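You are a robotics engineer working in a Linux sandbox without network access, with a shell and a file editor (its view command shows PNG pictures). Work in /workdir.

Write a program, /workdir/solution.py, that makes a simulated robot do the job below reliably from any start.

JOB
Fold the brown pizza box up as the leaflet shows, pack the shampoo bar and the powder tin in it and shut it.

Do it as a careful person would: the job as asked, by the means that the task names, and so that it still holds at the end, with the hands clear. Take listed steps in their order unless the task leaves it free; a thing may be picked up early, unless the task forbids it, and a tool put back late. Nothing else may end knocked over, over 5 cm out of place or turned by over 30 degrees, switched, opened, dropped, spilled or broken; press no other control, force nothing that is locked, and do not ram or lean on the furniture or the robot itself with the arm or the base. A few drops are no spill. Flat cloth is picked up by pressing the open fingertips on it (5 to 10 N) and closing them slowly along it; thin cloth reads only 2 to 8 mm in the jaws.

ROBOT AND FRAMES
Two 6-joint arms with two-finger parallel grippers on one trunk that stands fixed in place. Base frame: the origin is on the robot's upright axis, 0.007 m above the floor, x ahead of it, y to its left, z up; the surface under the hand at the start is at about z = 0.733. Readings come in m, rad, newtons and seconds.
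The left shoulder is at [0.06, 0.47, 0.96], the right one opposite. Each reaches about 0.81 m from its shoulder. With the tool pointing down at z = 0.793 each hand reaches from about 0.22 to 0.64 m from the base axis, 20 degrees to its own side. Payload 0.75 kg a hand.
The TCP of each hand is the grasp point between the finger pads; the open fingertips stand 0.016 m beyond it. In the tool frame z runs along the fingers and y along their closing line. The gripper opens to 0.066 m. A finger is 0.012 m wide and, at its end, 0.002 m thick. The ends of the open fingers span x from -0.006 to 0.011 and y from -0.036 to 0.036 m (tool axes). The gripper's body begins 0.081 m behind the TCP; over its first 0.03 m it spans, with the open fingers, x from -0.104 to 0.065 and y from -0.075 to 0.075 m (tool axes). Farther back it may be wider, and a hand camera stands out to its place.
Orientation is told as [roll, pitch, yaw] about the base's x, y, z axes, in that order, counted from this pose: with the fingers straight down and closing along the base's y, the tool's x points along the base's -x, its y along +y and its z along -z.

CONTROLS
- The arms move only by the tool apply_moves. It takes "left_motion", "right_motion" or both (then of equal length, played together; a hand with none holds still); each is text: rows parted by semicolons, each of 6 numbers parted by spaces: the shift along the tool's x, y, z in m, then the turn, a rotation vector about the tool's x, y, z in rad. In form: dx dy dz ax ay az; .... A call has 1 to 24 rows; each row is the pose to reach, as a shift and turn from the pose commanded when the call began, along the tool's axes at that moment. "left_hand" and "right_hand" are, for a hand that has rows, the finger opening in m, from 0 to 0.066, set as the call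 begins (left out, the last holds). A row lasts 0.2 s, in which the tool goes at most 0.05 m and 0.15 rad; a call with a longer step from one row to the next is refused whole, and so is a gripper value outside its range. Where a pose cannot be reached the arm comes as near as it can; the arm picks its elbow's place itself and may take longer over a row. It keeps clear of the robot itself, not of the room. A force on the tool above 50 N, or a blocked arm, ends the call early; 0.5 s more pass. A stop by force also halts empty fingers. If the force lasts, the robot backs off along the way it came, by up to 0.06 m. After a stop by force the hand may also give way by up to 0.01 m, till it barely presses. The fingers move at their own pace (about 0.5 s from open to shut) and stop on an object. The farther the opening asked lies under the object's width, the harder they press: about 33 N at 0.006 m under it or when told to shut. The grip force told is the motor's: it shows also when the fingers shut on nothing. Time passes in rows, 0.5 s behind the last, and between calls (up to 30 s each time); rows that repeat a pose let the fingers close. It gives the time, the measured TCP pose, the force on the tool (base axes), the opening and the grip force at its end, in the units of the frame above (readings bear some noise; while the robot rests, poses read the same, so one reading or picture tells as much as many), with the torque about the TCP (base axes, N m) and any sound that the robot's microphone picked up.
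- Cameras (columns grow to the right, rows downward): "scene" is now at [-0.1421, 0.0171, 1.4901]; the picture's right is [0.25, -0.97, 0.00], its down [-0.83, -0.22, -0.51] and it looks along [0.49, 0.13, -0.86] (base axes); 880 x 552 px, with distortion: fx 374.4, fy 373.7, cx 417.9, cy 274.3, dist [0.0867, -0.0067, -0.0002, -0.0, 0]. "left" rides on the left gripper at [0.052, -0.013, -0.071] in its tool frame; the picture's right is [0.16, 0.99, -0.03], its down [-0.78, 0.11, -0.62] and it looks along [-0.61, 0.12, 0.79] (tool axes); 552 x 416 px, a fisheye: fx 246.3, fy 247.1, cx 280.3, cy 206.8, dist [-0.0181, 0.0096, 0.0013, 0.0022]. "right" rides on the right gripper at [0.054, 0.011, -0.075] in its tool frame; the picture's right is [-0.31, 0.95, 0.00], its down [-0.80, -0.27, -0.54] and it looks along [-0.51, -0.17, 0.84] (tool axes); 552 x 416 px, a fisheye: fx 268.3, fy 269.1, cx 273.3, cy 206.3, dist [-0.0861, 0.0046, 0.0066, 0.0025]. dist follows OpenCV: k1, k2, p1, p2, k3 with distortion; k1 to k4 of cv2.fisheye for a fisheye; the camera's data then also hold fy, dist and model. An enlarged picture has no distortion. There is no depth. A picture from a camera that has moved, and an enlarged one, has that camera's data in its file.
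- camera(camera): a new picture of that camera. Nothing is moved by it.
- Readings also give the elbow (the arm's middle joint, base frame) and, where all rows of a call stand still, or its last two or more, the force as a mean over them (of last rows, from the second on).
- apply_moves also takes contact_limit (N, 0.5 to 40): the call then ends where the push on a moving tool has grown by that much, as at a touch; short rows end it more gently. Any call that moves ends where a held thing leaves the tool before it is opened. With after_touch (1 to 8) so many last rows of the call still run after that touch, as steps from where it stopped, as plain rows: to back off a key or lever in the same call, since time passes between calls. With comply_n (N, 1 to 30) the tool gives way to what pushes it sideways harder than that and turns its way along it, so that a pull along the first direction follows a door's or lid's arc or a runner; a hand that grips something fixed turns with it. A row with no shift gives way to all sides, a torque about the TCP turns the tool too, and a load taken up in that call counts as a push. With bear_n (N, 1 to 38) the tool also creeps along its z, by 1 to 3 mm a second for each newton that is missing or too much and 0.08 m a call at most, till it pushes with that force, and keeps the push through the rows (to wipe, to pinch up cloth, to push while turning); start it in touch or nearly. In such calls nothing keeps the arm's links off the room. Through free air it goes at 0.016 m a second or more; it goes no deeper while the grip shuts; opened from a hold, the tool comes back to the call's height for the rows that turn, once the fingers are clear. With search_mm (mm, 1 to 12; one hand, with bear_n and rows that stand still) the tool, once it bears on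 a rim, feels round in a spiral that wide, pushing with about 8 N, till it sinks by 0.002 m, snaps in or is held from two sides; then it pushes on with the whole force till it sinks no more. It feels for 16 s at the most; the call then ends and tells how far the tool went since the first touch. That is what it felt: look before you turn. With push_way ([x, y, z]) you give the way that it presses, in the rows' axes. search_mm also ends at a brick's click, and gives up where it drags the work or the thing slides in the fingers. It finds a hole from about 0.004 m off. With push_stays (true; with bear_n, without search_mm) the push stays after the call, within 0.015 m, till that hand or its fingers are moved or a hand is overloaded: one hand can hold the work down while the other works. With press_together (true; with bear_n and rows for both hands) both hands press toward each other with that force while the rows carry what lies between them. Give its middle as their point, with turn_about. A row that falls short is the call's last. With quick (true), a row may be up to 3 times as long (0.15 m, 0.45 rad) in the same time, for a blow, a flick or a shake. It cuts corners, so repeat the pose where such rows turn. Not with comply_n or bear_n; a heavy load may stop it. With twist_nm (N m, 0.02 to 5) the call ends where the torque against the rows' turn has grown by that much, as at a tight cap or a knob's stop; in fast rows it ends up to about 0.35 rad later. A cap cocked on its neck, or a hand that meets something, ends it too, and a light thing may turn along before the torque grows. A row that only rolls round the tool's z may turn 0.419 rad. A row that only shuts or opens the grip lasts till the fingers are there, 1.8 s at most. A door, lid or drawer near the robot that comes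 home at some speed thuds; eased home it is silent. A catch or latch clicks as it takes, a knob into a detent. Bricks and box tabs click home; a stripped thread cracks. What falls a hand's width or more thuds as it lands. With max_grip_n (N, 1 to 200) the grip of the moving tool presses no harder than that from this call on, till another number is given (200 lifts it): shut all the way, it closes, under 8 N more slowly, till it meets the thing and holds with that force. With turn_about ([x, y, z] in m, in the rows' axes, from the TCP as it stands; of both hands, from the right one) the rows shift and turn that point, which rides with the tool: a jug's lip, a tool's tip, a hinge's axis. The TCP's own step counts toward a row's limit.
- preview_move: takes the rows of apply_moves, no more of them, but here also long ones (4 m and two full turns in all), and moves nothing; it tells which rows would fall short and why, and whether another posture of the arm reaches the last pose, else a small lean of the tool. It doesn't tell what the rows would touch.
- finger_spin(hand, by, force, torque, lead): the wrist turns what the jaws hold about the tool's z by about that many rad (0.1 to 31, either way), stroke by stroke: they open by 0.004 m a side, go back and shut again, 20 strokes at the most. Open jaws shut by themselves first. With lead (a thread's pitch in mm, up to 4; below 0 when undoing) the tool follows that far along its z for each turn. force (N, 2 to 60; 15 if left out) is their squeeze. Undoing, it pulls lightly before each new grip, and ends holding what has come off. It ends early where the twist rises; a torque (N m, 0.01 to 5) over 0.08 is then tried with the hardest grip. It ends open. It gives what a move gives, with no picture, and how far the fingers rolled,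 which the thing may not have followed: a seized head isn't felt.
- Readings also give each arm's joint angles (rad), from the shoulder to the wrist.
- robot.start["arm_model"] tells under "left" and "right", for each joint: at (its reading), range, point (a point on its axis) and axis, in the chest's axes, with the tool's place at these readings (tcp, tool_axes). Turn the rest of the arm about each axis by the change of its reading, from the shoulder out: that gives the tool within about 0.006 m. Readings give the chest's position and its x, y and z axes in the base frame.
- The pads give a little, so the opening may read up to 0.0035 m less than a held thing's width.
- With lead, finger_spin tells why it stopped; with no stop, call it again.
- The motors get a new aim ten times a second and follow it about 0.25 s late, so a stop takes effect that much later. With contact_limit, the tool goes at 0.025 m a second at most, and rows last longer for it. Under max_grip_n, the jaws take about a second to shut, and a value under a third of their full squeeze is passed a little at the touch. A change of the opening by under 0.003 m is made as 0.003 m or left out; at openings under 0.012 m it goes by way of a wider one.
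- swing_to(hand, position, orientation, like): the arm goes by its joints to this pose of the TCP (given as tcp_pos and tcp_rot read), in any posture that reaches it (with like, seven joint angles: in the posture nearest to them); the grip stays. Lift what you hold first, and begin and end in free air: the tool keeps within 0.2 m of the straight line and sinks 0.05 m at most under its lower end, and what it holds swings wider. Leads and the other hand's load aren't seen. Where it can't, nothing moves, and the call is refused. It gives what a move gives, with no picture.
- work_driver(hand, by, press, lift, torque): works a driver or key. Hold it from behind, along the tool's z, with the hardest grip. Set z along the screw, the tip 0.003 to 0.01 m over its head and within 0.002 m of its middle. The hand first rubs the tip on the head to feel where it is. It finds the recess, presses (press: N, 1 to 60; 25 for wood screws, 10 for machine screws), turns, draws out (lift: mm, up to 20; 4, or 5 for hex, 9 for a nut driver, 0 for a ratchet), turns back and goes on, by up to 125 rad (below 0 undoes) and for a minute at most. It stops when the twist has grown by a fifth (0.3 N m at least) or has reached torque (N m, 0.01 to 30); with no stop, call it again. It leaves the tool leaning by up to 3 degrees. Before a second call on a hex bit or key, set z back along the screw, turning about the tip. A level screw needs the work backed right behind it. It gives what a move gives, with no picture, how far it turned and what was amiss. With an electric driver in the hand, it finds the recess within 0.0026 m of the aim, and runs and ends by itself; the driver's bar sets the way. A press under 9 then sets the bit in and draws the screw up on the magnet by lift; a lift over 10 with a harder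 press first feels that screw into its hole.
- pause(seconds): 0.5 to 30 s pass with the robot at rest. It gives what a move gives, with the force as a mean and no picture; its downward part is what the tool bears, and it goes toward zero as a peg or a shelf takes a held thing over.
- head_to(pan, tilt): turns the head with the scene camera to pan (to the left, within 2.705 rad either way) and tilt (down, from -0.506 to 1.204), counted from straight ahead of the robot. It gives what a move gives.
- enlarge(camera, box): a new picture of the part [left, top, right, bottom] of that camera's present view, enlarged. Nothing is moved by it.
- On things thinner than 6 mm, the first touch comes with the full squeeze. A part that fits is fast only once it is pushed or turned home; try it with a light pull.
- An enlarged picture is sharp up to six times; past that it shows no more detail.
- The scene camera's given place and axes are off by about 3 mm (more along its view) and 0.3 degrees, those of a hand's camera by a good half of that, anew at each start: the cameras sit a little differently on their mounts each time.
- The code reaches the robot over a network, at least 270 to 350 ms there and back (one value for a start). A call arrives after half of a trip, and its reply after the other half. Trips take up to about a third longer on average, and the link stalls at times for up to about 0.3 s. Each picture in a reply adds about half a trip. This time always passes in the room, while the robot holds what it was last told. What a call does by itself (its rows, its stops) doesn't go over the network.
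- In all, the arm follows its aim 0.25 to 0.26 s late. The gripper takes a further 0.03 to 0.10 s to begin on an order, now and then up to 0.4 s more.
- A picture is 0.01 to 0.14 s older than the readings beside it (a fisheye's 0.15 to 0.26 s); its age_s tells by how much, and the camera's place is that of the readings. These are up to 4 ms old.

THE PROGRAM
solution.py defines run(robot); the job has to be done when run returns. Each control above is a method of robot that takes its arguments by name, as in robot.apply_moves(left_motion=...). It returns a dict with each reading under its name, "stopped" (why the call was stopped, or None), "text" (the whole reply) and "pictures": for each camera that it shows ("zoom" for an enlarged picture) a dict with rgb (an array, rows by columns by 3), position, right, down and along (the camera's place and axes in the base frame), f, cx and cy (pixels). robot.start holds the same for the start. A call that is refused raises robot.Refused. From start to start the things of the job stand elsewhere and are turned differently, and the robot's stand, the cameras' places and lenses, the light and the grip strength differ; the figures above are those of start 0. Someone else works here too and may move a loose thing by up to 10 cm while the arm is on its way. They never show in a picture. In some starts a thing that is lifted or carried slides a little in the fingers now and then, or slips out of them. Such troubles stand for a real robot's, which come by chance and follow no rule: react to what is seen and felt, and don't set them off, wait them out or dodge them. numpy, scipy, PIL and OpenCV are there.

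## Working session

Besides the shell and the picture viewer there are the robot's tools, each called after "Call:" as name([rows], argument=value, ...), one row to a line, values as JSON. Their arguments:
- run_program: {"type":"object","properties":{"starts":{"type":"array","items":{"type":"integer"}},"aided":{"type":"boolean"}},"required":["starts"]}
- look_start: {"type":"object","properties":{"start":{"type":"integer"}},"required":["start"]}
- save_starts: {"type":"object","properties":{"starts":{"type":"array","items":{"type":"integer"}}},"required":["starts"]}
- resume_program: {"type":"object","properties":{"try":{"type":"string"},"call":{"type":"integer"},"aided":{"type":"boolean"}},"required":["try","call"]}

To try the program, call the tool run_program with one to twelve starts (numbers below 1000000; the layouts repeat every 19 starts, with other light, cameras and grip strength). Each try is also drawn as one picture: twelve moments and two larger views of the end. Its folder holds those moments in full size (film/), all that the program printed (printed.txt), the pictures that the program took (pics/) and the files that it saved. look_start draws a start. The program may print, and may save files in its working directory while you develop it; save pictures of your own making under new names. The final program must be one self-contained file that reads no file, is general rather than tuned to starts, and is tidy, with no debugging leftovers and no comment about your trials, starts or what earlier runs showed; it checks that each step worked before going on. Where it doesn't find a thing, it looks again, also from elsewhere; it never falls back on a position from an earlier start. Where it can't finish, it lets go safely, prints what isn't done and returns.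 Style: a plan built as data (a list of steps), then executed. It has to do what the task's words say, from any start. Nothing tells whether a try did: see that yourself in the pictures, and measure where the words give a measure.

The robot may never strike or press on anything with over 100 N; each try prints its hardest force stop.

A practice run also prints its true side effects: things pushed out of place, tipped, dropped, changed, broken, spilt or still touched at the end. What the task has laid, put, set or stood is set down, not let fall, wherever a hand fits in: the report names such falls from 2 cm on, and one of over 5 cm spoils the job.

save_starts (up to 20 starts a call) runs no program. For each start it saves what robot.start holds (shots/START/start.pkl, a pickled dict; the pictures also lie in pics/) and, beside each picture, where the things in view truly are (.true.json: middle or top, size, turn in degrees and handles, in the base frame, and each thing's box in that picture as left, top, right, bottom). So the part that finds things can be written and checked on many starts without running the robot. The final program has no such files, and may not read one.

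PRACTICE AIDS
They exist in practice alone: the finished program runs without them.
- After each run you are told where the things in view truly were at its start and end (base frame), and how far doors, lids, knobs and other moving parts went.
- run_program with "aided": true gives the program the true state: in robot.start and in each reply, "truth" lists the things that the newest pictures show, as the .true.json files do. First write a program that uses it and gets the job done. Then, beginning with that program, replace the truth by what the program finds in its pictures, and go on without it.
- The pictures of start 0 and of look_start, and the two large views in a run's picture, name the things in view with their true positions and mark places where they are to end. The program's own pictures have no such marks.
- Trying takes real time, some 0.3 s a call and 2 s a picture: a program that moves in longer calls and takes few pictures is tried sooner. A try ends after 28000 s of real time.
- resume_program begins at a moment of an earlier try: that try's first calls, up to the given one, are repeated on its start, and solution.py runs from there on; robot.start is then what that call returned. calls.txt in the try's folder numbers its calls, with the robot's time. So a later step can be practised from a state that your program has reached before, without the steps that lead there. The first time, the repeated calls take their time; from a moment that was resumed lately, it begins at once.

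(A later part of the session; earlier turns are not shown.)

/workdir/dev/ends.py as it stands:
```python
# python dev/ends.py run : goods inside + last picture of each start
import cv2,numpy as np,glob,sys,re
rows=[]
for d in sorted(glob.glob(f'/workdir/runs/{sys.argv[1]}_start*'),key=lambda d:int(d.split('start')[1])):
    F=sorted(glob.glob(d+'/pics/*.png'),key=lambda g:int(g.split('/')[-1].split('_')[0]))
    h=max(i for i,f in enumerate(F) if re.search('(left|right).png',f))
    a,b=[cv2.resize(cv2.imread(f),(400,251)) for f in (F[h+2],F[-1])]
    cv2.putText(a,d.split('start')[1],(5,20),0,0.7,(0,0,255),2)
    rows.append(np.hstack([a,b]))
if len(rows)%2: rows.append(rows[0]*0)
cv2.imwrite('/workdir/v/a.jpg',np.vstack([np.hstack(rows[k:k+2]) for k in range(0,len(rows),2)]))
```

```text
truly, at the end (base frame, m): brown pizza box middle [0.362, -0.208, 0.747], turned 174.0 degrees; shampoo bar middle [0.341, -0.188, 0.759], turned 84.0 degrees; brown pizza box inside top [0.361, -0.209, 0.749], turned 174.0 degrees; powder tin middle [0.397, -0.206, 0.758], turned 86.0 degrees; brown pizza box back wall middle [0.353, -0.285, 0.772], turned to 87.5 degrees (shut 90.0, open 0.0); brown pizza box right back ear middle [0.3, -0.275, 0.772], turned to 89.4 degrees (shut 90.0, open 0.0); brown pizza box left back ear middle [0.408, -0.287, 0.772], turned to 89.4 degrees (shut 90.0, open 0.0); brown pizza box lid middle [0.361, -0.215, 0.793], turned to 94.6 degrees (shut 90.0, open 0.0); brown pizza box right lid wing middle [0.285, -0.204, 0.774], turned to 90.6 degrees (shut 90.0, open 0.0); brown pizza box right side middle [0.28, -0.199, 0.772], turned to 89.6 degrees (shut 90.0, open 0.0); brown pizza box left lid wing middle [0.437, -0.22, 0.774], turned to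 92.4 degrees (shut 90.0, open 0.0); brown pizza box left side middle [0.443, -0.216, 0.772], turned to 89.6 degrees (shut 90.0, open 0.0); leaflet middle [0.649, -0.35, 0.879], turned -110.0 degrees; brown pizza box wall top middle [0.369, -0.135, 0.795], turned to 90.9 degrees (shut 90.0, open 0.0)
truly, parts that move: brown pizza box back wall turns from 90 (shut) to 0 (open) degrees: -0 at the start, -3.4 to 90.5 on the way, 87.5 at the end; brown pizza box right side turns from 90 (shut) to 0 (open) degrees: -0 at the start, -0 to 137.8 on the way, 89.6 at the end; brown pizza box right back ear turns from 90 (shut) to 0 (open) degrees: 0 at the start, -6.1 to 153.7 on the way, 89.4 at the end; brown pizza box left side turns from 90 (shut) to 0 (open) degrees: -0 at the start, -0 to 138.5 on the way, 89.6 at the end; brown pizza box left back ear turns from 90 (shut) to 0 (open) degrees: 0 at the start, -12.3 to 153.8 on the way, 89.4 at the end; brown pizza box front wall turns from 90 (shut) to 0 (open) degrees: -0 at the start, -2.6 to 90.7 on the way, 89.4 at the end; brown pizza box lid turns from 90 (shut) to 0 (open) degrees: 0 at the start, -0.1 to 94.6 on the way, 94.6 at the end; brown pizza box wall top turns from 90 (shut) to 0 (open) degrees: -0 at the start, -0.1 to 98 on the way, 90.9 at the end
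Trying to crease the far wing: the check did not pass.
The box is folded, packed and shut.

start 230: the program ran to its end; ended at 1658 s after 794 calls; force stops 0; side effects: none; picture: runs/119_start230/film.png
truly, at the start (base frame, m): brown pizza box middle [0.41, -0.067, 0.741], turned 177.0 degrees; shampoo bar middle [0.423, 0.24, 0.754], turned 81.0 degrees; brown pizza box inside top [0.41, -0.069, 0.742], turned 177.0 degrees; powder tin middle [0.528, 0.192, 0.752], turned -56.0 degrees; goods tray middle [0.478, 0.224, 0.745], turned -106.0 degrees; brown pizza box inner wall middle [0.419, 0.088, 0.741], turned to 0.0 degrees (shut 90.0, open 0.0); laundry tub middle [0.564, 0.444, 0.783], turned -90.0 degrees; brown pizza box right side middle [0.304, -0.061, 0.741], turned to -0.0 degrees (shut 90.0, open 0.0); brown pizza box wall top middle [0.417, 0.061, 0.741], turned to -0.0 degrees (shut 90.0, open 0.0); checked towel middle [0.588, 0.465, 0.766], its own corners [[0.5, 0.453, 0.744], [0.562, 0.376, 0.755], [0.712, 0.522, 0.809], [0.506, 0.431, 0.802]], 18% lying open; brown pizza box right front ear middle [0.31, 0.041, 0.741], turned to -0.0 degrees (shut 90.0, open 0.0); brown pizza box right back ear middle [0.299, -0.161, 0.741], turned to 0.0 degrees (shut 90.0, open 0.0); brown pizza box front wall middle [0.416, 0.034, 0.741], turned to -0.0 degrees (shut 90.0, open 0.0); brown pizza box back wall middle [0.404, -0.167, 0.741], turned to -0.0 degrees (shut 90.0, open 0.0); brown pizza box left front ear middle [0.521, 0.03, 0.741], turned to -0.0 degrees (shut 90.0, open 0.0); brown pizza box right lid wing middle [0.304, -0.26, 0.741], turned to 0.0 degrees (shut 90.0, open 0.0)
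truly, at the end (base frame, m): brown pizza box middle [0.367, -0.043, 0.741], turned -177.0 degrees; brown pizza box inside top [0.367, -0.045, 0.742], turned -177.0 degrees; powder tin middle [0.404, -0.07, 0.752], turned -53.0 degrees; laundry tub middle [0.564, 0.444, 0.783], turned -90.0 degrees; checked towel middle [0.588, 0.465, 0.766], its own corners [[0.5, 0.453, 0.744], [0.562, 0.376, 0.755], [0.712, 0.522, 0.809], [0.506, 0.431, 0.802]], 18% lying open; teal t-shirt middle [0.558, -0.74, 0.775], its own corners (two of the hem, then the upper outer ends) [[0.572, -0.822, 0.745], [0.554, -0.753, 0.745], [0.662, -0.693, 0.744], [0.484, -0.797, 0.744]], the middle of its top edge [0.583, -0.662, 0.749], 19% lying open; goods tray middle [0.477, 0.224, 0.745], turned -106.0 degrees; laundry tub middle [0.567, -0.748, 0.783], turned -90.0 degrees
truly, parts that move: brown pizza box inner wall turns from 90 (shut) to 0 (open) degrees: 0 at the start, 0 to 103.3 on the way, 84.4 at the end; brown pizza box right side turns from 90 (shut) to 0 (open) degrees: -0 at the start, -0 to 139.4 on the way, 89.8 at the end; brown pizza box wall top turns from 90 (shut) to 0 (open) degrees: -0 at the start, -0.1 to 98.1 on the way, 94.8 at the end; brown pizza box right front ear turns from 90 (shut) to 0 (open) degrees: -0 at the start, -11.7 to 150.4 on the way, 89.6 at the end; brown pizza box right back ear turns from 90 (shut) to 0 (open) degrees: 0 at the start, -11.6 to 154 on the way, 89.4 at the end; brown pizza box front wall turns from 90 (shut) to 0 (open) degrees: -0 at the start, -2 to 90.6 on the way, 89.4 at the end; brown pizza box back wall turns from 90 (shut) to 0 (open) degrees: -0 at the start, -2.6 to 90.6 on the way, 87.5 at the end; brown pizza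 box left front ear turns from 90 (shut) to 0 (open) degrees: -0 at the start, -12.3 to 153 on the way, 89.6 at the end
Trying to crease the near wing: the check did not pass.
Trying to pack the tin: the tin has slipped out of the fingers.
The box is folded, packed and shut.

start 231: the program ran to its end; ended at 1494 s after 744 calls; force stops 0; side effects: none; picture: runs/119_start231/film.png
truly, at the start (base frame, m): brown pizza box middle [0.338, -0.251, 0.735], turned 169.0 degrees; shampoo bar middle [0.469, 0.029, 0.747], turned -21.0 degrees; brown pizza box inside top [0.338, -0.253, 0.736], turned 169.0 degrees; powder tin middle [0.381, -0.008, 0.746], turned -105.0 degrees; goods tray middle [0.431, 0.026, 0.739], turned 106.0 degrees; brown pizza box inner wall middle [0.368, -0.099, 0.735], turned to 0.0 degrees (shut 90.0, open 0.0); brown pizza box wall top middle [0.363, -0.126, 0.735], turned to -0.0 degrees (shut 90.0, open 0.0); brown pizza box front wall middle [0.358, -0.152, 0.735], turned to -0.0 degrees (shut 90.0, open 0.0); brown pizza box right front ear middle [0.255, -0.131, 0.735], turned to -0.0 degrees (shut 90.0, open 0.0); brown pizza box left back ear middle [0.423, -0.37, 0.735], turned to 0.0 degrees (shut 90.0, open 0.0); leaflet middle [0.622, -0.367, 0.866], turned -82.0 degrees; brown pizza box back wall middle [0.319, -0.35, 0.735], turned to -0.0 degrees (shut 90.0, open 0.0); brown pizza box left lid wing middle [0.394, -0.465, 0.735], turned to 0.0 degrees (shut 90.0, open 0.0); brown pizza box left side middle [0.442, -0.272, 0.735], turned to -0.0 degrees (shut 90.0, open 0.0); brown pizza box lid middle [0.301, -0.444, 0.735], turned to 0.0 degrees (shut 90.0, open 0.0); brown pizza box left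 front ear middle [0.462, -0.171, 0.735], turned to -0.0 degrees (shut 90.0, open 0.0)
truly, at the end (base frame, m): brown pizza box middle [0.351, -0.156, 0.735], turned 178.0 degrees; shampoo bar middle [0.333, -0.142, 0.746], turned -90.0 degrees; brown pizza box inside top [0.351, -0.158, 0.736], turned 178.0 degrees; powder tin middle [0.386, -0.174, 0.746], turned -77.0 degrees; brown pizza box back wall middle [0.348, -0.234, 0.759], turned to 87.5 degrees (shut 90.0, open 0.0); brown pizza box right back ear middle [0.293, -0.227, 0.759], turned to 89.4 degrees (shut 90.0, open 0.0); brown pizza box left back ear middle [0.402, -0.232, 0.759], turned to 89.4 degrees (shut 90.0, open 0.0); leaflet middle [0.628, -0.366, 0.866], turned -82.0 degrees; brown pizza box lid middle [0.351, -0.163, 0.779], turned to 95.1 degrees (shut 90.0, open 0.0); brown pizza box right lid wing middle [0.275, -0.158, 0.761], turned to 93.9 degrees (shut 90.0, open 0.0); brown pizza box right side middle [0.269, -0.153, 0.759], turned to 89.7 degrees (shut 90.0, open 0.0); checked towel middle [0.585, 0.288, 0.763], its own corners [[0.5, 0.272, 0.738], [0.553, 0.192, 0.755], [0.714, 0.371, 0.819], [0.537, 0.242, 0.776]], 17% lying open; laundry tub middle [0.561, 0.265, 0.774], turned -91.0 degrees; brown pizza box left lid wing middle [0.426, -0.165, 0.761], turned to 93.5 degrees (shut 90.0, open 0.0)
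truly, parts that move: brown pizza box inner wall turns from 90 (shut) to 0 (open) degrees: 0 at the start, 0 to 106.4 on the way, 84.5 at the end; brown pizza box wall top turns from 90 (shut) to 0 (open) degrees: -0 at the start, -0 to 97.4 on the way, 94.6 at the end; brown pizza box front wall turns from 90 (shut) to 0 (open) degrees: -0 at the start, -2.4 to 90.7 on the way, 89.4 at the end; brown pizza box right front ear turns from 90 (shut) to 0 (open) degrees: -0 at the start, -7.9 to 149.6 on the way, 89.6 at the end; brown pizza box left back ear turns from 90 (shut) to 0 (open) degrees: 0 at the start, -28.3 to 154.2 on the way, 89.4 at the end; brown pizza box back wall turns from 90 (shut) to 0 (open) degrees: -0 at the start, -1.9 to 90.5 on the way, 87.5 at the end; brown pizza box left lid wing turns from 90 (shut) to 0 (open) degrees: 0 at the start, -0.1 to 167.4 on the way, 93.5 at the end; brown pizza box left side turns from 90 (shut) to 0 (open) degrees: -0 at the start, -0 to 146.9 on the way, 89.7 at the end
The box is folded, packed and shut.

start 232: the program ran to its end; ended at 1467 s after 727 calls; force stops 0; side effects: none; picture: runs/119_start232/film.png
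truly, at the start (base frame, m): brown pizza box middle [0.344, -0.149, 0.746], turned 175.0 degrees; shampoo bar middle [0.433, 0.139, 0.759], turned 73.0 degrees; brown pizza box inside top [0.344, -0.151, 0.748], turned 175.0 degrees; powder tin middle [0.422, 0.228, 0.759], turned 35.0 degrees; brown pizza box right side middle [0.239, -0.14, 0.746], turned to -0.0 degrees (shut 90.0, open 0.0); brown pizza box back wall middle [0.335, -0.25, 0.746], turned to -0.0 degrees (shut 90.0, open 0.0); brown pizza box right back ear middle [0.23, -0.24, 0.746], turned to 0.0 degrees (shut 90.0, open 0.0); brown pizza box inner wall middle [0.358, 0.005, 0.746], turned to 0.0 degrees (shut 90.0, open 0.0); brown pizza box front wall middle [0.353, -0.049, 0.746], turned to -0.0 degrees (shut 90.0, open 0.0); brown pizza box right front ear middle [0.248, -0.038, 0.746], turned to -0.0 degrees (shut 90.0, open 0.0); brown pizza box left side middle [0.449, -0.159, 0.746], turned to -0.0 degrees (shut 90.0, open 0.0); brown pizza box wall top middle [0.356, -0.022, 0.746], turned to -0.0 degrees (shut 90.0, open 0.0); brown pizza box left back ear middle [0.44, -0.259, 0.746], turned to 0.0 degrees (shut 90.0, open 0.0); brown pizza box left front ear middle [0.458, -0.057, 0.746], turned to -0.0 degrees (shut 90.0, open 0.0); brown pizza box lid middle [0.326, -0.345, 0.746], turned to 0.0 degrees (shut 90.0, open 0.0); brown pizza box right lid wing middle [0.231, -0.339, 0.746], turned to 0.0 degrees (shut 90.0, open 0.0)
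truly, at the end (base frame, m): brown pizza box middle [0.376, -0.029, 0.746], turned -173.0 degrees; brown pizza box inside top [0.376, -0.031, 0.748], turned -173.0 degrees; powder tin middle [0.413, -0.057, 0.758], turned -3.0 degrees; laundry tub middle [0.637, 0.403, 0.786], turned -91.0 degrees; checked towel middle [0.653, 0.427, 0.777], its own corners [[0.564, 0.415, 0.75], [0.619, 0.329, 0.759], [0.772, 0.508, 0.829], [0.578, 0.393, 0.815]], 18% lying open; goods tray middle [0.444, 0.186, 0.751], turned 0.0 degrees
truly, parts that move: brown pizza box right side turns from 90 (shut) to 0 (open) degrees: -0 at the start, -0 to 140.2 on the way, 89.8 at the end; brown pizza box back wall turns from 90 (shut) to 0 (open) degrees: -0 at the start, -2.2 to 90.6 on the way, 87.5 at the end; brown pizza box right back ear turns from 90 (shut) to 0 (open) degrees: 0 at the start, -13.6 to 153.7 on the way, 89.4 at the end; brown pizza box inner wall turns from 90 (shut) to 0 (open) degrees: 0 at the start, 0 to 114.7 on the way, 84.4 at the end; brown pizza box front wall turns from 90 (shut) to 0 (open) degrees: -0 at the start, -4.3 to 90.8 on the way, 89.4 at the end; brown pizza box right front ear turns from 90 (shut) to 0 (open) degrees: -0 at the start, -13.7 to 146.6 on the way, 89.6 at the end; brown pizza box left side turns from 90 (shut) to 0 (open) degrees: -0 at the start, -0 to 148.3 on the way, 89.9 at the end; brown pizza box wall top turns from 90 (shut) to 0 (open) degrees: -0 at the start, -0 to 97.7 on the way, 94.8 at the end
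The box is folded, packed and shut.

start 233: the program ran to its end; ended at 1480 s after 728 calls; force stops 0; side effects: none; picture: runs/119_start233/film.png
truly, at the start (base frame, m): brown pizza box middle [0.338, -0.111, 0.741], turned -166.0 degrees; shampoo bar middle [0.477, 0.174, 0.753], turned -84.0 degrees; brown pizza box inside top [0.338, -0.113, 0.742], turned -166.0 degrees; powder tin middle [0.567, 0.211, 0.753], turned -62.0 degrees; brown pizza box back wall middle [0.362, -0.209, 0.741], turned to -0.0 degrees (shut 90.0, open 0.0); brown pizza box right side middle [0.235, -0.137, 0.741], turned to -0.0 degrees (shut 90.0, open 0.0); brown pizza box front wall middle [0.313, -0.014, 0.741], turned to -0.0 degrees (shut 90.0, open 0.0); brown pizza box left side middle [0.44, -0.086, 0.741], turned to -0.0 degrees (shut 90.0, open 0.0); brown pizza box wall top middle [0.307, 0.013, 0.741], turned to -0.0 degrees (shut 90.0, open 0.0); brown pizza box right back ear middle [0.26, -0.234, 0.741], turned to 0.0 degrees (shut 90.0, open 0.0); brown pizza box right front ear middle [0.211, -0.038, 0.741], turned to -0.0 degrees (shut 90.0, open 0.0); brown pizza box left back ear middle [0.465, -0.183, 0.741], turned to 0.0 degrees (shut 90.0, open 0.0); brown pizza box left front ear middle [0.415, 0.014, 0.741], turned to -0.0 degrees (shut 90.0, open 0.0); brown pizza box inner wall middle [0.3, 0.039, 0.741], turned to 0.0 degrees (shut 90.0, open 0.0); brown pizza box lid middle [0.386, -0.302, 0.741], turned to 0.0 degrees (shut 90.0, open 0.0); brown pizza box right lid wing middle [0.294, -0.328, 0.741], turned to 0.0 degrees (shut 90.0, open 0.0)
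truly, at the end (base frame, m): brown pizza box middle [0.367, -0.001, 0.741], turned -175.0 degrees; shampoo bar middle [0.342, 0.007, 0.752], turned -84.0 degrees; brown pizza box inside top [0.367, -0.003, 0.743], turned -175.0 degrees; powder tin middle [0.399, 0.009, 0.752], turned -101.0 degrees; laundry tub middle [0.595, 0.452, 0.782], turned -87.0 degrees; checked towel middle [0.614, 0.477, 0.769], its own corners [[0.535, 0.453, 0.744], [0.594, 0.38, 0.762], [0.722, 0.561, 0.83], [0.593, 0.425, 0.77]], 17% lying open
truly, parts that move: brown pizza box back wall turns from 90 (shut) to 0 (open) degrees: -0 at the start, -2.6 to 90.6 on the way, 87.5 at the end; brown pizza box right side turns from 90 (shut) to 0 (open) degrees: -0 at the start, -0 to 142.1 on the way, 89.8 at the end; brown pizza box front wall turns from 90 (shut) to 0 (open) degrees: -0 at the start, -3.3 to 90.7 on the way, 89.4 at the end; brown pizza box left side turns from 90 (shut) to 0 (open) degrees: -0 at the start, -0 to 147.3 on the way, 89.8 at the end; brown pizza box wall top turns from 90 (shut) to 0 (open) degrees: -0 at the start, -0.1 to 97.8 on the way, 94.9 at the end; brown pizza box right back ear turns from 90 (shut) to 0 (open) degrees: 0 at the start, -18.6 to 153.5 on the way, 89.4 at the end; brown pizza box right front ear turns from 90 (shut) to 0 (open) degrees: -0 at the start, -18.7 to 150 on the way, 89.6 at the end; brown pizza box left back ear turns from 90 (shut) to 0 (open) degrees: 0 at the start, -29 to 154.6 on the way, 89.4 at the end
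The box is folded, packed and shut.

start 234: the program ran to its end; ended at 1460 s after 731 calls; force stops 0; side effects: none; picture: runs/119_start234/film.png
truly, at the start (base frame, m): brown pizza box middle [0.471, -0.109, 0.74], turned 178.0 degrees; shampoo bar middle [0.306, 0.166, 0.753], turned 77.0 degrees; brown pizza box inside top [0.471, -0.111, 0.742], turned 178.0 degrees; powder tin middle [0.29, 0.252, 0.753], turned -161.0 degrees; goods tray middle [0.312, 0.216, 0.745], turned 10.0 degrees; brown pizza box inner wall middle [0.477, 0.046, 0.74], turned to 0.0 degrees (shut 90.0, open 0.0); brown pizza box right front ear middle [0.37, -0.003, 0.74], turned to -0.0 degrees (shut 90.0, open 0.0); brown pizza box wall top middle [0.476, 0.019, 0.74], turned to -0.0 degrees (shut 90.0, open 0.0); brown pizza box right side middle [0.366, -0.105, 0.74], turned to -0.0 degrees (shut 90.0, open 0.0); brown pizza box front wall middle [0.475, -0.008, 0.74], turned to -0.0 degrees (shut 90.0, open 0.0); brown pizza box right back ear middle [0.362, -0.205, 0.74], turned to 0.0 degrees (shut 90.0, open 0.0); laundry tub middle [0.526, 0.444, 0.783], turned -75.0 degrees; brown pizza box back wall middle [0.468, -0.21, 0.74], turned to -0.0 degrees (shut 90.0, open 0.0); brown pizza box left front ear middle [0.581, -0.011, 0.74], turned to -0.0 degrees (shut 90.0, open 0.0); brown pizza box right lid wing middle [0.369, -0.305, 0.74], turned to 0.0 degrees (shut 90.0, open 0.0); checked towel middle [0.545, 0.469, 0.767], its own corners [[0.469, 0.434, 0.744], [0.537, 0.375, 0.759], [0.641, 0.568, 0.809], [0.504, 0.409, 0.788]], 18% lying open
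truly, at the end (base frame, m): brown pizza box middle [0.355, -0.002, 0.74], turned -174.0 degrees; brown pizza box inside top [0.355, -0.004, 0.742], turned -174.0 degrees; powder tin middle [0.388, -0.015, 0.751], turned -156.0 degrees; laundry tub middle [0.526, 0.444, 0.783], turned -75.0 degrees; checked towel middle [0.545, 0.469, 0.767], its own corners [[0.469, 0.434, 0.744], [0.537, 0.375, 0.759], [0.641, 0.568, 0.809], [0.504, 0.409, 0.788]], 18% lying open; goods tray middle [0.311, 0.216, 0.745], turned 10.0 degrees
truly, parts that move: brown pizza box inner wall turns from 90 (shut) to 0 (open) degrees: 0 at the start, 0 to 107.3 on the way, 85 at the end; brown pizza box right front ear turns from 90 (shut) to 0 (open) degrees: -0 at the start, -12 to 148.2 on the way, 89.6 at the end; brown pizza box wall top turns from 90 (shut) to 0 (open) degrees: -0 at the start, -0 to 97.5 on the way, 94.1 at the end; brown pizza box right side turns from 90 (shut) to 0 (open) degrees: -0 at the start, -0 to 139.4 on the way, 89.8 at the end; brown pizza box front wall turns from 90 (shut) to 0 (open) degrees: -0 at the start, -2.2 to 90.7 on the way, 89.4 at the end; brown pizza box right back ear turns from 90 (shut) to 0 (open) degrees: 0 at the start, -12 to 154.3 on the way, 89.4 at the end; brown pizza box back wall turns from 90 (shut) to 0 (open) degrees: -0 at the start, -2.6 to 90.6 on the way, 87.5 at the end; brown pizza box left front ear turns from 90 (shut) to 0 (open) degrees: -0 at the start, -19.8 to 154.7 on the way, 89.6 at the end
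The box is folded, packed and shut.

start 235: the program ran to its end; ended at 1518 s after 755 calls; force stops 0; side effects: none; picture: runs/119_start235/film.png
truly, at the start (base frame, m): brown pizza box middle [0.335, -0.117, 0.737], turned -166.0 degrees; shampoo bar middle [0.417, 0.14, 0.749], turned 120.0 degrees; brown pizza box inside top [0.335, -0.118, 0.739], turned -166.0 degrees; powder tin middle [0.512, 0.115, 0.749], turned 125.0 degrees; brown pizza box right side middle [0.232, -0.141, 0.737], turned to -0.0 degrees (shut 90.0, open 0.0); brown pizza box back wall middle [0.359, -0.215, 0.737], turned to -0.0 degrees (shut 90.0, open 0.0); brown pizza box front wall middle [0.311, -0.019, 0.737], turned to -0.0 degrees (shut 90.0, open 0.0); brown pizza box left side middle [0.438, -0.092, 0.737], turned to -0.0 degrees (shut 90.0, open 0.0); brown pizza box right back ear middle [0.256, -0.239, 0.737], turned to 0.0 degrees (shut 90.0, open 0.0); brown pizza box wall top middle [0.305, 0.008, 0.737], turned to -0.0 degrees (shut 90.0, open 0.0); brown pizza box right front ear middle [0.208, -0.042, 0.737], turned to -0.0 degrees (shut 90.0, open 0.0); brown pizza box left back ear middle [0.461, -0.189, 0.737], turned to 0.0 degrees (shut 90.0, open 0.0); brown pizza box inner wall middle [0.299, 0.034, 0.737], turned to 0.0 degrees (shut 90.0, open 0.0); brown pizza box left front ear middle [0.414, 0.008, 0.737], turned to -0.0 degrees (shut 90.0, open 0.0); brown pizza box lid middle [0.381, -0.307, 0.737], turned to 0.0 degrees (shut 90.0, open 0.0); brown pizza box right lid wing middle [0.289, -0.333, 0.737], turned to 0.0 degrees (shut 90.0, open 0.0)
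truly, at the end (base frame, m): brown pizza box middle [0.357, -0.029, 0.737], turned 177.0 degrees; shampoo bar middle [0.334, -0.015, 0.748], turned 87.0 degrees; brown pizza box inside top [0.356, -0.031, 0.739], turned 177.0 degrees; powder tin middle [0.388, -0.067, 0.748], turned 139.0 degrees; leaflet middle [0.612, -0.31, 0.868], turned -106.0 degrees; teal t-shirt middle [0.438, -0.838, 0.771], its own corners (two of the hem, then the upper outer ends) [[0.439, -0.921, 0.742], [0.432, -0.85, 0.741], [0.547, -0.807, 0.741], [0.355, -0.883, 0.741]], the middle of its top edge [0.474, -0.765, 0.745], 19% lying open; laundry tub middle [0.624, 0.332, 0.778], turned -99.0 degrees
truly, parts that move: brown pizza box right side turns from 90 (shut) to 0 (open) degrees: -0 at the start, -0 to 138.5 on the way, 89.8 at the end; brown pizza box back wall turns from 90 (shut) to 0 (open) degrees: -0 at the start, -2.5 to 90.5 on the way, 87.5 at the end; brown pizza box front wall turns from 90 (shut) to 0 (open) degrees: -0 at the start, -3.5 to 90.7 on the way, 89.4 at the end; brown pizza box left side turns from 90 (shut) to 0 (open) degrees: -0 at the start, -0 to 140.7 on the way, 89.8 at the end; brown pizza box right back ear turns from 90 (shut) to 0 (open) degrees: 0 at the start, -9.2 to 153.7 on the way, 89.4 at the end; brown pizza box wall top turns from 90 (shut) to 0 (open) degrees: -0 at the start, -0.1 to 97 on the way, 94.9 at the end; brown pizza box right front ear turns from 90 (shut) to 0 (open) degrees: -0 at the start, -9.2 to 151.1 on the way, 89.6 at the end; brown pizza box left back ear turns from 90 (shut) to 0 (open) degrees: 0 at the start, -17.1 to 155.1 on the way, 89.4 at the end
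Trying to crease the near wing: the check did not pass.
The box is folded, packed and shut.

start 236: the program ran to its end; ended at 1424 s after 726 calls; force stops 0; side effects: none; picture: runs/119_start236/film.png
truly, at the start (base frame, m): brown pizza box middle [0.43, -0.122, 0.743], turned -145.0 degrees; shampoo bar middle [0.397, 0.113, 0.755], turned -121.0 degrees; brown pizza box inside top [0.431, -0.123, 0.744], turned -145.0 degrees; powder tin middle [0.334, 0.134, 0.756], turned -135.0 degrees; brown pizza box right side middle [0.343, -0.182, 0.743], turned to -0.0 degrees (shut 90.0, open 0.0); brown pizza box right back ear middle [0.4, -0.264, 0.743], turned to 0.0 degrees (shut 90.0, open 0.0); brown pizza box back wall middle [0.487, -0.205, 0.743], turned to 0.0 degrees (shut 90.0, open 0.0); brown pizza box right front ear middle [0.285, -0.097, 0.743], turned to 0.0 degrees (shut 90.0, open 0.0); brown pizza box front wall middle [0.373, -0.039, 0.743], turned to 0.0 degrees (shut 90.0, open 0.0); brown pizza box wall top middle [0.357, -0.016, 0.743], turned to -0.0 degrees (shut 90.0, open 0.0); brown pizza box right lid wing middle [0.465, -0.34, 0.743], turned to 0.0 degrees (shut 90.0, open 0.0); brown pizza box left side middle [0.517, -0.062, 0.743], turned to 0.0 degrees (shut 90.0, open 0.0); brown pizza box inner wall middle [0.342, 0.006, 0.743], turned to -0.0 degrees (shut 90.0, open 0.0); brown pizza box lid middle [0.541, -0.283, 0.743], turned to -0.0 degrees (shut 90.0, open 0.0); brown pizza box left back ear middle [0.574, -0.144, 0.743], turned to 0.0 degrees (shut 90.0, open 0.0); brown pizza box left front ear middle [0.459, 0.022, 0.743], turned to 0.0 degrees (shut 90.0, open 0.0)
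truly, at the end (base frame, m): brown pizza box middle [0.381, -0.05, 0.743], turned -171.0 degrees; shampoo bar middle [0.362, -0.081, 0.754], turned -80.0 degrees; brown pizza box inside top [0.382, -0.051, 0.744], turned -171.0 degrees; powder tin middle [0.413, -0.041, 0.754], turned 158.0 degrees; checked towel middle [0.399, 0.451, 0.768], its own corners [[0.342, 0.397, 0.746], [0.433, 0.359, 0.755], [0.458, 0.583, 0.775], [0.364, 0.387, 0.809]], 18% lying open; laundry tub middle [0.396, 0.422, 0.783], turned -58.0 degrees
truly, parts that move: brown pizza box right side turns from 90 (shut) to 0 (open) degrees: -0 at the start, -0 to 138.9 on the way, 89.8 at the end; brown pizza box right back ear turns from 90 (shut) to 0 (open) degrees: 0 at the start, -8.6 to 153.9 on the way, 89.4 at the end; brown pizza box back wall turns from 90 (shut) to 0 (open) degrees: 0 at the start, -2.2 to 90.5 on the way, 87.5 at the end; brown pizza box right front ear turns from 90 (shut) to 0 (open) degrees: 0 at the start, -8.6 to 150.4 on the way, 89.6 at the end; brown pizza box front wall turns from 90 (shut) to 0 (open) degrees: 0 at the start, -2 to 90.7 on the way, 89.4 at the end; brown pizza box wall top turns from 90 (shut) to 0 (open) degrees: -0 at the start, -0.1 to 98 on the way, 94.9 at the end; brown pizza box right lid wing turns from 90 (shut) to 0 (open) degrees: 0 at the start, -0.2 to 169.3 on the way, 93.6 at the end; brown pizza box left side turns from 90 (shut) to 0 (open) degrees: 0 at the start, -0.1 to 147.5 on the way, 89.8 at the end
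The box is folded, packed and shut.

start 237: the program ran to its end; ended at 1477 s after 758 calls; force stops 0; side effects: none; picture: runs/119_start237/film.png
truly, at the start (base frame, m): brown pizza box middle [0.453, -0.006, 0.744], turned -168.0 degrees; shampoo bar middle [0.356, 0.249, 0.757], turned 20.0 degrees; brown pizza box inside top [0.453, -0.007, 0.746], turned -168.0 degrees; powder tin middle [0.446, 0.269, 0.757], turned 40.0 degrees; goods tray middle [0.402, 0.263, 0.749], turned -69.0 degrees; brown pizza box right side middle [0.35, -0.027, 0.744], turned to -0.0 degrees (shut 90.0, open 0.0); brown pizza box right front ear middle [0.329, 0.073, 0.744], turned to -0.0 degrees (shut 90.0, open 0.0); brown pizza box right back ear middle [0.37, -0.125, 0.744], turned to 0.0 degrees (shut 90.0, open 0.0); brown pizza box front wall middle [0.433, 0.093, 0.744], turned to -0.0 degrees (shut 90.0, open 0.0); brown pizza box inner wall middle [0.422, 0.146, 0.744], turned to 0.0 degrees (shut 90.0, open 0.0); brown pizza box wall top middle [0.427, 0.12, 0.744], turned to -0.0 degrees (shut 90.0, open 0.0); laundry tub middle [0.545, 0.524, 0.782], turned -78.0 degrees; brown pizza box back wall middle [0.473, -0.104, 0.744], turned to -0.0 degrees (shut 90.0, open 0.0); checked towel middle [0.562, 0.553, 0.771], its own corners [[0.49, 0.516, 0.748], [0.558, 0.457, 0.765], [0.684, 0.642, 0.795], [0.505, 0.499, 0.792]], 19% lying open; brown pizza box right lid wing middle [0.4, -0.22, 0.744], turned to 0.0 degrees (shut 90.0, open 0.0); brown pizza box left front ear middle [0.536, 0.116, 0.744], turned to -0.0 degrees (shut 90.0, open 0.0)
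truly, at the end (base frame, m): brown pizza box middle [0.371, -0.009, 0.744], turned -175.0 degrees; brown pizza box inside top [0.371, -0.011, 0.746], turned -175.0 degrees; powder tin middle [0.406, -0.016, 0.756], turned 31.0 degrees; laundry tub middle [0.545, 0.524, 0.782], turned -78.0 degrees; checked towel middle [0.562, 0.553, 0.771], its own corners [[0.49, 0.516, 0.748], [0.558, 0.457, 0.765], [0.684, 0.642, 0.795], [0.505, 0.499, 0.792]], 19% lying open; goods tray middle [0.4, 0.264, 0.749], turned -69.0 degrees
truly, parts that move: brown pizza box right side turns from 90 (shut) to 0 (open) degrees: -0 at the start, -0 to 139 on the way, 89.8 at the end; brown pizza box right front ear turns from 90 (shut) to 0 (open) degrees: -0 at the start, -10.4 to 148.5 on the way, 89.6 at the end; brown pizza box right back ear turns from 90 (shut) to 0 (open) degrees: 0 at the start, -10.4 to 153.5 on the way, 89.4 at the end; brown pizza box front wall turns from 90 (shut) to 0 (open) degrees: -0 at the start, -2.3 to 90.7 on the way, 89.4 at the end; brown pizza box inner wall turns from 90 (shut) to 0 (open) degrees: 0 at the start, 0 to 107 on the way, 84.3 at the end; brown pizza box wall top turns from 90 (shut) to 0 (open) degrees: -0 at the start, -0.1 to 98 on the way, 94.8 at the end; brown pizza box back wall turns from 90 (shut) to 0 (open) degrees: -0 at the start, -2.3 to 90.5 on the way, 87.5 at the end; brown pizza box right lid wing turns from 90 (shut) to 0 (open) degrees: 0 at the start, -0.5 to 169.3 on the way, 93.7 at the end
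Trying to roll and lock the front wall: the left hand did not get where it was sent.
The box is folded, packed and shut.
```

```bash
cd /workdir && python dev/ends.py 119
```

```text
(no output)
```

View /workdir/v/a.jpg

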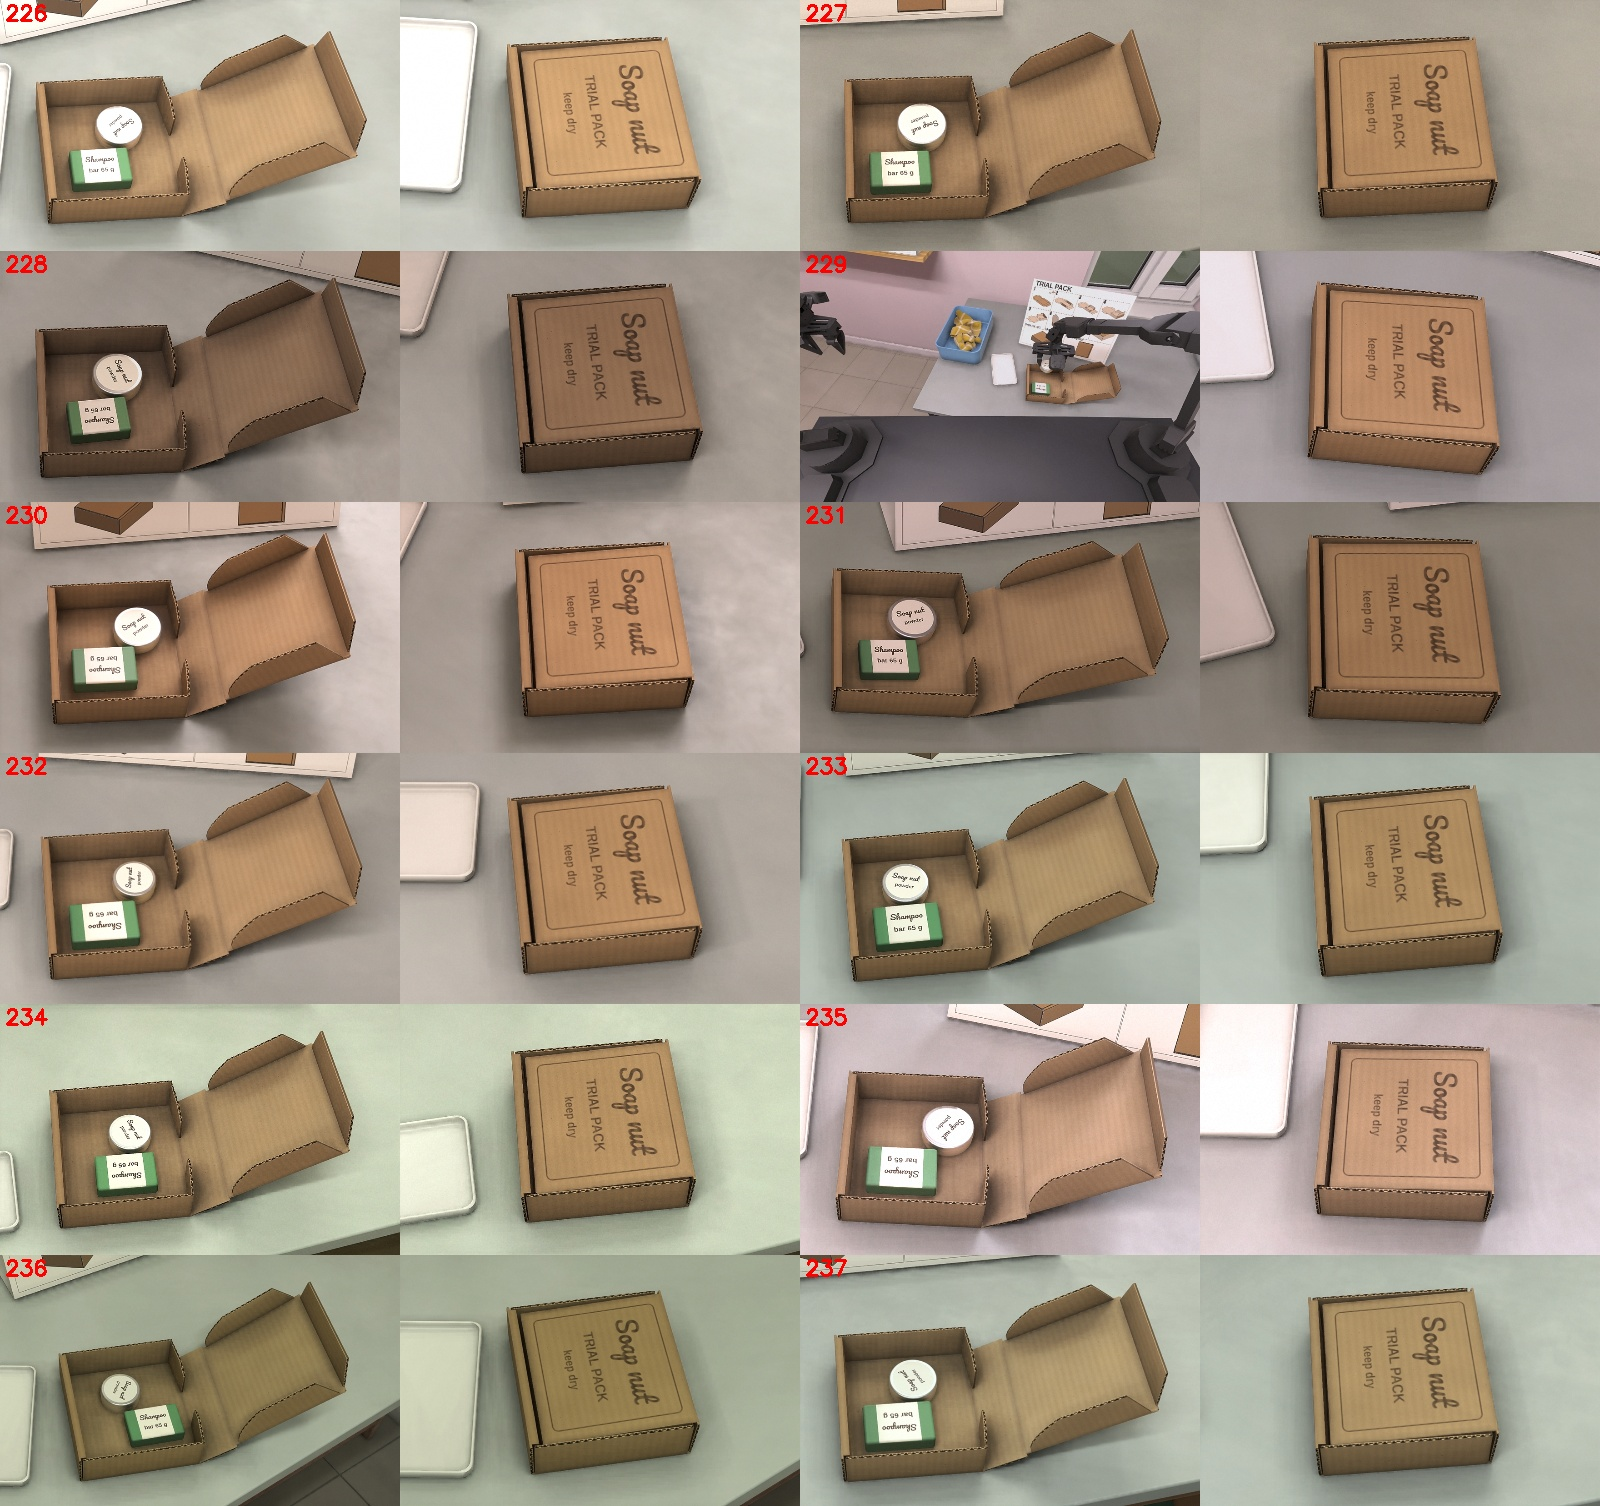

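Call:
run_program(starts=[238,239,240,241,242,243,244,248,250,254,255,274])

```text
start 238: the program ran to its end; ended at 1467 s after 722 calls; force stops 0; side effects: none; picture: runs/120_start238/film.png
truly, at the start (base frame, m): brown pizza box middle [0.449, -0.085, 0.748], turned 144.0 degrees; shampoo bar middle [0.378, 0.162, 0.76], turned -104.0 degrees; brown pizza box inside top [0.448, -0.086, 0.749], turned 144.0 degrees; powder tin middle [0.457, 0.185, 0.76], turned 168.0 degrees; brown pizza box right back ear middle [0.305, -0.103, 0.748], turned to 0.0 degrees (shut 90.0, open 0.0); brown pizza box right side middle [0.364, -0.022, 0.748], turned to -0.0 degrees (shut 90.0, open 0.0); brown pizza box right lid wing middle [0.254, -0.189, 0.748], turned to 0.0 degrees (shut 90.0, open 0.0); goods tray middle [0.414, 0.156, 0.753], turned -82.0 degrees; brown pizza box back wall middle [0.39, -0.166, 0.748], turned to -0.0 degrees (shut 90.0, open 0.0); brown pizza box right front ear middle [0.425, 0.06, 0.748], turned to -0.0 degrees (shut 90.0, open 0.0); brown pizza box lid middle [0.333, -0.243, 0.748], turned to 0.0 degrees (shut 90.0, open 0.0); brown pizza box front wall middle [0.509, -0.003, 0.748], turned to -0.0 degrees (shut 90.0, open 0.0); brown pizza box lid flap middle [0.279, -0.316, 0.748], turned to 0.0 degrees (shut 90.0, open 0.0); brown pizza box left back ear middle [0.475, -0.228, 0.748], turned to 0.0 degrees (shut 90.0, open 0.0); brown pizza box wall top middle [0.525, 0.019, 0.748], turned to -0.0 degrees (shut 90.0, open 0.0); brown pizza box left lid wing middle [0.408, -0.302, 0.748], turned to 0.0 degrees (shut 90.0, open 0.0)
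truly, at the end (base frame, m): brown pizza box middle [0.374, -0.03, 0.748], turned -169.0 degrees; brown pizza box inside top [0.374, -0.031, 0.749], turned -169.0 degrees; powder tin middle [0.412, -0.052, 0.759], turned 74.0 degrees
truly, parts that move: brown pizza box right back ear turns from 90 (shut) to 0 (open) degrees: 0 at the start, -13.7 to 153.5 on the way, 89.4 at the end; brown pizza box right side turns from 90 (shut) to 0 (open) degrees: -0 at the start, -0 to 141.4 on the way, 89.8 at the end; brown pizza box right lid wing turns from 90 (shut) to 0 (open) degrees: 0 at the start, -0.2 to 169.4 on the way, 93.9 at the end; brown pizza box back wall turns from 90 (shut) to 0 (open) degrees: -0 at the start, -2.9 to 90.5 on the way, 87.5 at the end; brown pizza box right front ear turns from 90 (shut) to 0 (open) degrees: -0 at the start, -13.8 to 151.4 on the way, 89.6 at the end; brown pizza box lid turns from 90 (shut) to 0 (open) degrees: 0 at the start, -2.7 to 95.1 on the way, 95.1 at the end; brown pizza box front wall turns from 90 (shut) to 0 (open) degrees: -0 at the start, -3.7 to 90.8 on the way, 89.4 at the end; brown pizza box lid flap turns from 90 (shut) to 0 (open) degrees: 0 at the start, -19.6 to 117.3 on the way, 84.5 at the end
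The box is folded, packed and shut.

start 239: the program ran to its end; ended at 1515 s after 757 calls; force stops 0; side effects: none; picture: runs/120_start239/film.png
truly, at the start (base frame, m): brown pizza box middle [0.347, -0.2, 0.75], turned -172.0 degrees; shampoo bar middle [0.338, 0.121, 0.763], turned -148.0 degrees; brown pizza box inside top [0.347, -0.202, 0.752], turned -172.0 degrees; powder tin middle [0.41, 0.182, 0.763], turned 169.0 degrees; brown pizza box left back ear middle [0.465, -0.285, 0.75], turned to 0.0 degrees (shut 90.0, open 0.0); brown pizza box back wall middle [0.361, -0.3, 0.75], turned to -0.0 degrees (shut 90.0, open 0.0); brown pizza box left lid wing middle [0.469, -0.384, 0.75], turned to 0.0 degrees (shut 90.0, open 0.0); brown pizza box lid middle [0.374, -0.394, 0.75], turned to 0.0 degrees (shut 90.0, open 0.0); brown pizza box left side middle [0.452, -0.185, 0.75], turned to -0.0 degrees (shut 90.0, open 0.0); goods tray middle [0.375, 0.136, 0.754], turned -56.0 degrees; brown pizza box inner wall middle [0.325, -0.047, 0.75], turned to 0.0 degrees (shut 90.0, open 0.0); brown pizza box right back ear middle [0.257, -0.314, 0.75], turned to 0.0 degrees (shut 90.0, open 0.0); brown pizza box lid flap middle [0.387, -0.485, 0.75], turned to 0.0 degrees (shut 90.0, open 0.0); leaflet middle [0.618, -0.114, 0.882], turned -85.0 degrees; brown pizza box right lid wing middle [0.28, -0.411, 0.75], turned to 0.0 degrees (shut 90.0, open 0.0); brown pizza box wall top middle [0.329, -0.073, 0.75], turned to -0.0 degrees (shut 90.0, open 0.0)
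truly, at the end (base frame, m): brown pizza box middle [0.356, -0.091, 0.75], turned -180.0 degrees; shampoo bar middle [0.332, -0.08, 0.762], turned -90.0 degrees; brown pizza box inside top [0.356, -0.093, 0.752], turned -180.0 degrees; powder tin middle [0.392, -0.121, 0.763], turned 78.0 degrees; laundry tub middle [0.544, 0.37, 0.795], turned -86.0 degrees; checked towel middle [0.565, 0.395, 0.776], its own corners [[0.47, 0.371, 0.754], [0.548, 0.296, 0.762], [0.689, 0.479, 0.786], [0.507, 0.347, 0.811]], 20% lying open; brown pizza box right back ear middle [0.301, -0.165, 0.774], turned to 89.4 degrees (shut 90.0, open 0.0); brown pizza box back wall middle [0.356, -0.169, 0.775], turned to 87.5 degrees (shut 90.0, open 0.0); brown pizza box left back ear middle [0.411, -0.165, 0.774], turned to 89.4 degrees (shut 90.0, open 0.0)
truly, parts that move: brown pizza box left back ear turns from 90 (shut) to 0 (open) degrees: 0 at the start, -28.6 to 155.1 on the way, 89.4 at the end; brown pizza box back wall turns from 90 (shut) to 0 (open) degrees: -0 at the start, -2.4 to 90.5 on the way, 87.5 at the end; brown pizza box left lid wing turns from 90 (shut) to 0 (open) degrees: 0 at the start, -0.6 to 159.7 on the way, 88.4 at the end; brown pizza box lid turns from 90 (shut) to 0 (open) degrees: 0 at the start, -0.7 to 94.9 on the way, 94.9 at the end; brown pizza box left side turns from 90 (shut) to 0 (open) degrees: -0 at the start, -0 to 145.4 on the way, 89.8 at the end; brown pizza box inner wall turns from 90 (shut) to 0 (open) degrees: 0 at the start, 0 to 107 on the way, 84.2 at the end; brown pizza box right back ear turns from 90 (shut) to 0 (open) degrees: 0 at the start, -6.3 to 153.9 on the way, 89.4 at the end; brown pizza box lid flap turns from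 90 (shut) to 0 (open) degrees: 0 at the start, -13.7 to 116.5 on the way, 84.7 at the end
Trying to pack the tin: the tin is not between the fingers.
The box is folded, packed and shut.

start 240: the program ran to its end; ended at 1533 s after 763 calls; force stops 0; side effects: none; picture: runs/120_start240/film.png
truly, at the start (base frame, m): brown pizza box middle [0.406, -0.24, 0.737], turned 165.0 degrees; shampoo bar middle [0.451, 0.083, 0.749], turned -129.0 degrees; brown pizza box inside top [0.406, -0.242, 0.739], turned 165.0 degrees; powder tin middle [0.372, 0.098, 0.751], turned 11.0 degrees; goods tray middle [0.41, 0.085, 0.742], turned 104.0 degrees; brown pizza box right front ear middle [0.332, -0.113, 0.737], turned to -0.0 degrees (shut 90.0, open 0.0); brown pizza box inner wall middle [0.448, -0.091, 0.737], turned to 0.0 degrees (shut 90.0, open 0.0); brown pizza box wall top middle [0.441, -0.117, 0.737], turned to -0.0 degrees (shut 90.0, open 0.0); brown pizza box front wall middle [0.433, -0.143, 0.737], turned to -0.0 degrees (shut 90.0, open 0.0); brown pizza box back wall middle [0.38, -0.337, 0.737], turned to -0.0 degrees (shut 90.0, open 0.0); brown pizza box right side middle [0.305, -0.212, 0.737], turned to -0.0 degrees (shut 90.0, open 0.0); brown pizza box right back ear middle [0.278, -0.309, 0.737], turned to 0.0 degrees (shut 90.0, open 0.0); brown pizza box lid middle [0.354, -0.429, 0.737], turned to 0.0 degrees (shut 90.0, open 0.0); brown pizza box left back ear middle [0.482, -0.365, 0.737], turned to 0.0 degrees (shut 90.0, open 0.0); brown pizza box left front ear middle [0.535, -0.169, 0.737], turned to -0.0 degrees (shut 90.0, open 0.0); brown pizza box left side middle [0.508, -0.268, 0.737], turned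 to -0.0 degrees (shut 90.0, open 0.0)
truly, at the end (base frame, m): brown pizza box middle [0.368, -0.106, 0.737], turned -177.0 degrees; shampoo bar middle [0.343, -0.097, 0.749], turned -88.0 degrees; brown pizza box inside top [0.368, -0.108, 0.739], turned -177.0 degrees; powder tin middle [0.402, -0.116, 0.75], turned -76.0 degrees; brown pizza box right back ear middle [0.316, -0.182, 0.762], turned to 89.4 degrees (shut 90.0, open 0.0); checked towel middle [0.577, 0.333, 0.769], its own corners [[0.487, 0.31, 0.741], [0.562, 0.235, 0.749], [0.685, 0.429, 0.819], [0.535, 0.28, 0.788]], 19% lying open; brown pizza box back wall middle [0.371, -0.184, 0.762], turned to 87.5 degrees (shut 90.0, open 0.0); laundry tub middle [0.559, 0.308, 0.782], turned -88.0 degrees
truly, parts that move: brown pizza box right front ear turns from 90 (shut) to 0 (open) degrees: -0 at the start, -8.6 to 151.4 on the way, 89.6 at the end; brown pizza box inner wall turns from 90 (shut) to 0 (open) degrees: 0 at the start, 0 to 110.8 on the way, 88.2 at the end; brown pizza box wall top turns from 90 (shut) to 0 (open) degrees: -0 at the start, -0.1 to 98.1 on the way, 90.9 at the end; brown pizza box front wall turns from 90 (shut) to 0 (open) degrees: -0 at the start, -1.9 to 90.7 on the way, 89.4 at the end; brown pizza box back wall turns from 90 (shut) to 0 (open) degrees: -0 at the start, -2.8 to 90.6 on the way, 87.5 at the end; brown pizza box right side turns from 90 (shut) to 0 (open) degrees: -0 at the start, -0 to 137.9 on the way, 89.6 at the end; brown pizza box right back ear turns from 90 (shut) to 0 (open) degrees: 0 at the start, -8.6 to 153.4 on the way, 89.4 at the end; brown pizza box lid turns from 90 (shut) to 0 (open) degrees: 0 at the start, -0.1 to 94.7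 on the way, 94.7 at the end
Trying to fold the far wing: the check did not pass.
The box is folded, packed and shut.

start 241: the program ran to its end; ended at 1471 s after 738 calls; force stops 0; side effects: none; picture: runs/120_start241/film.png
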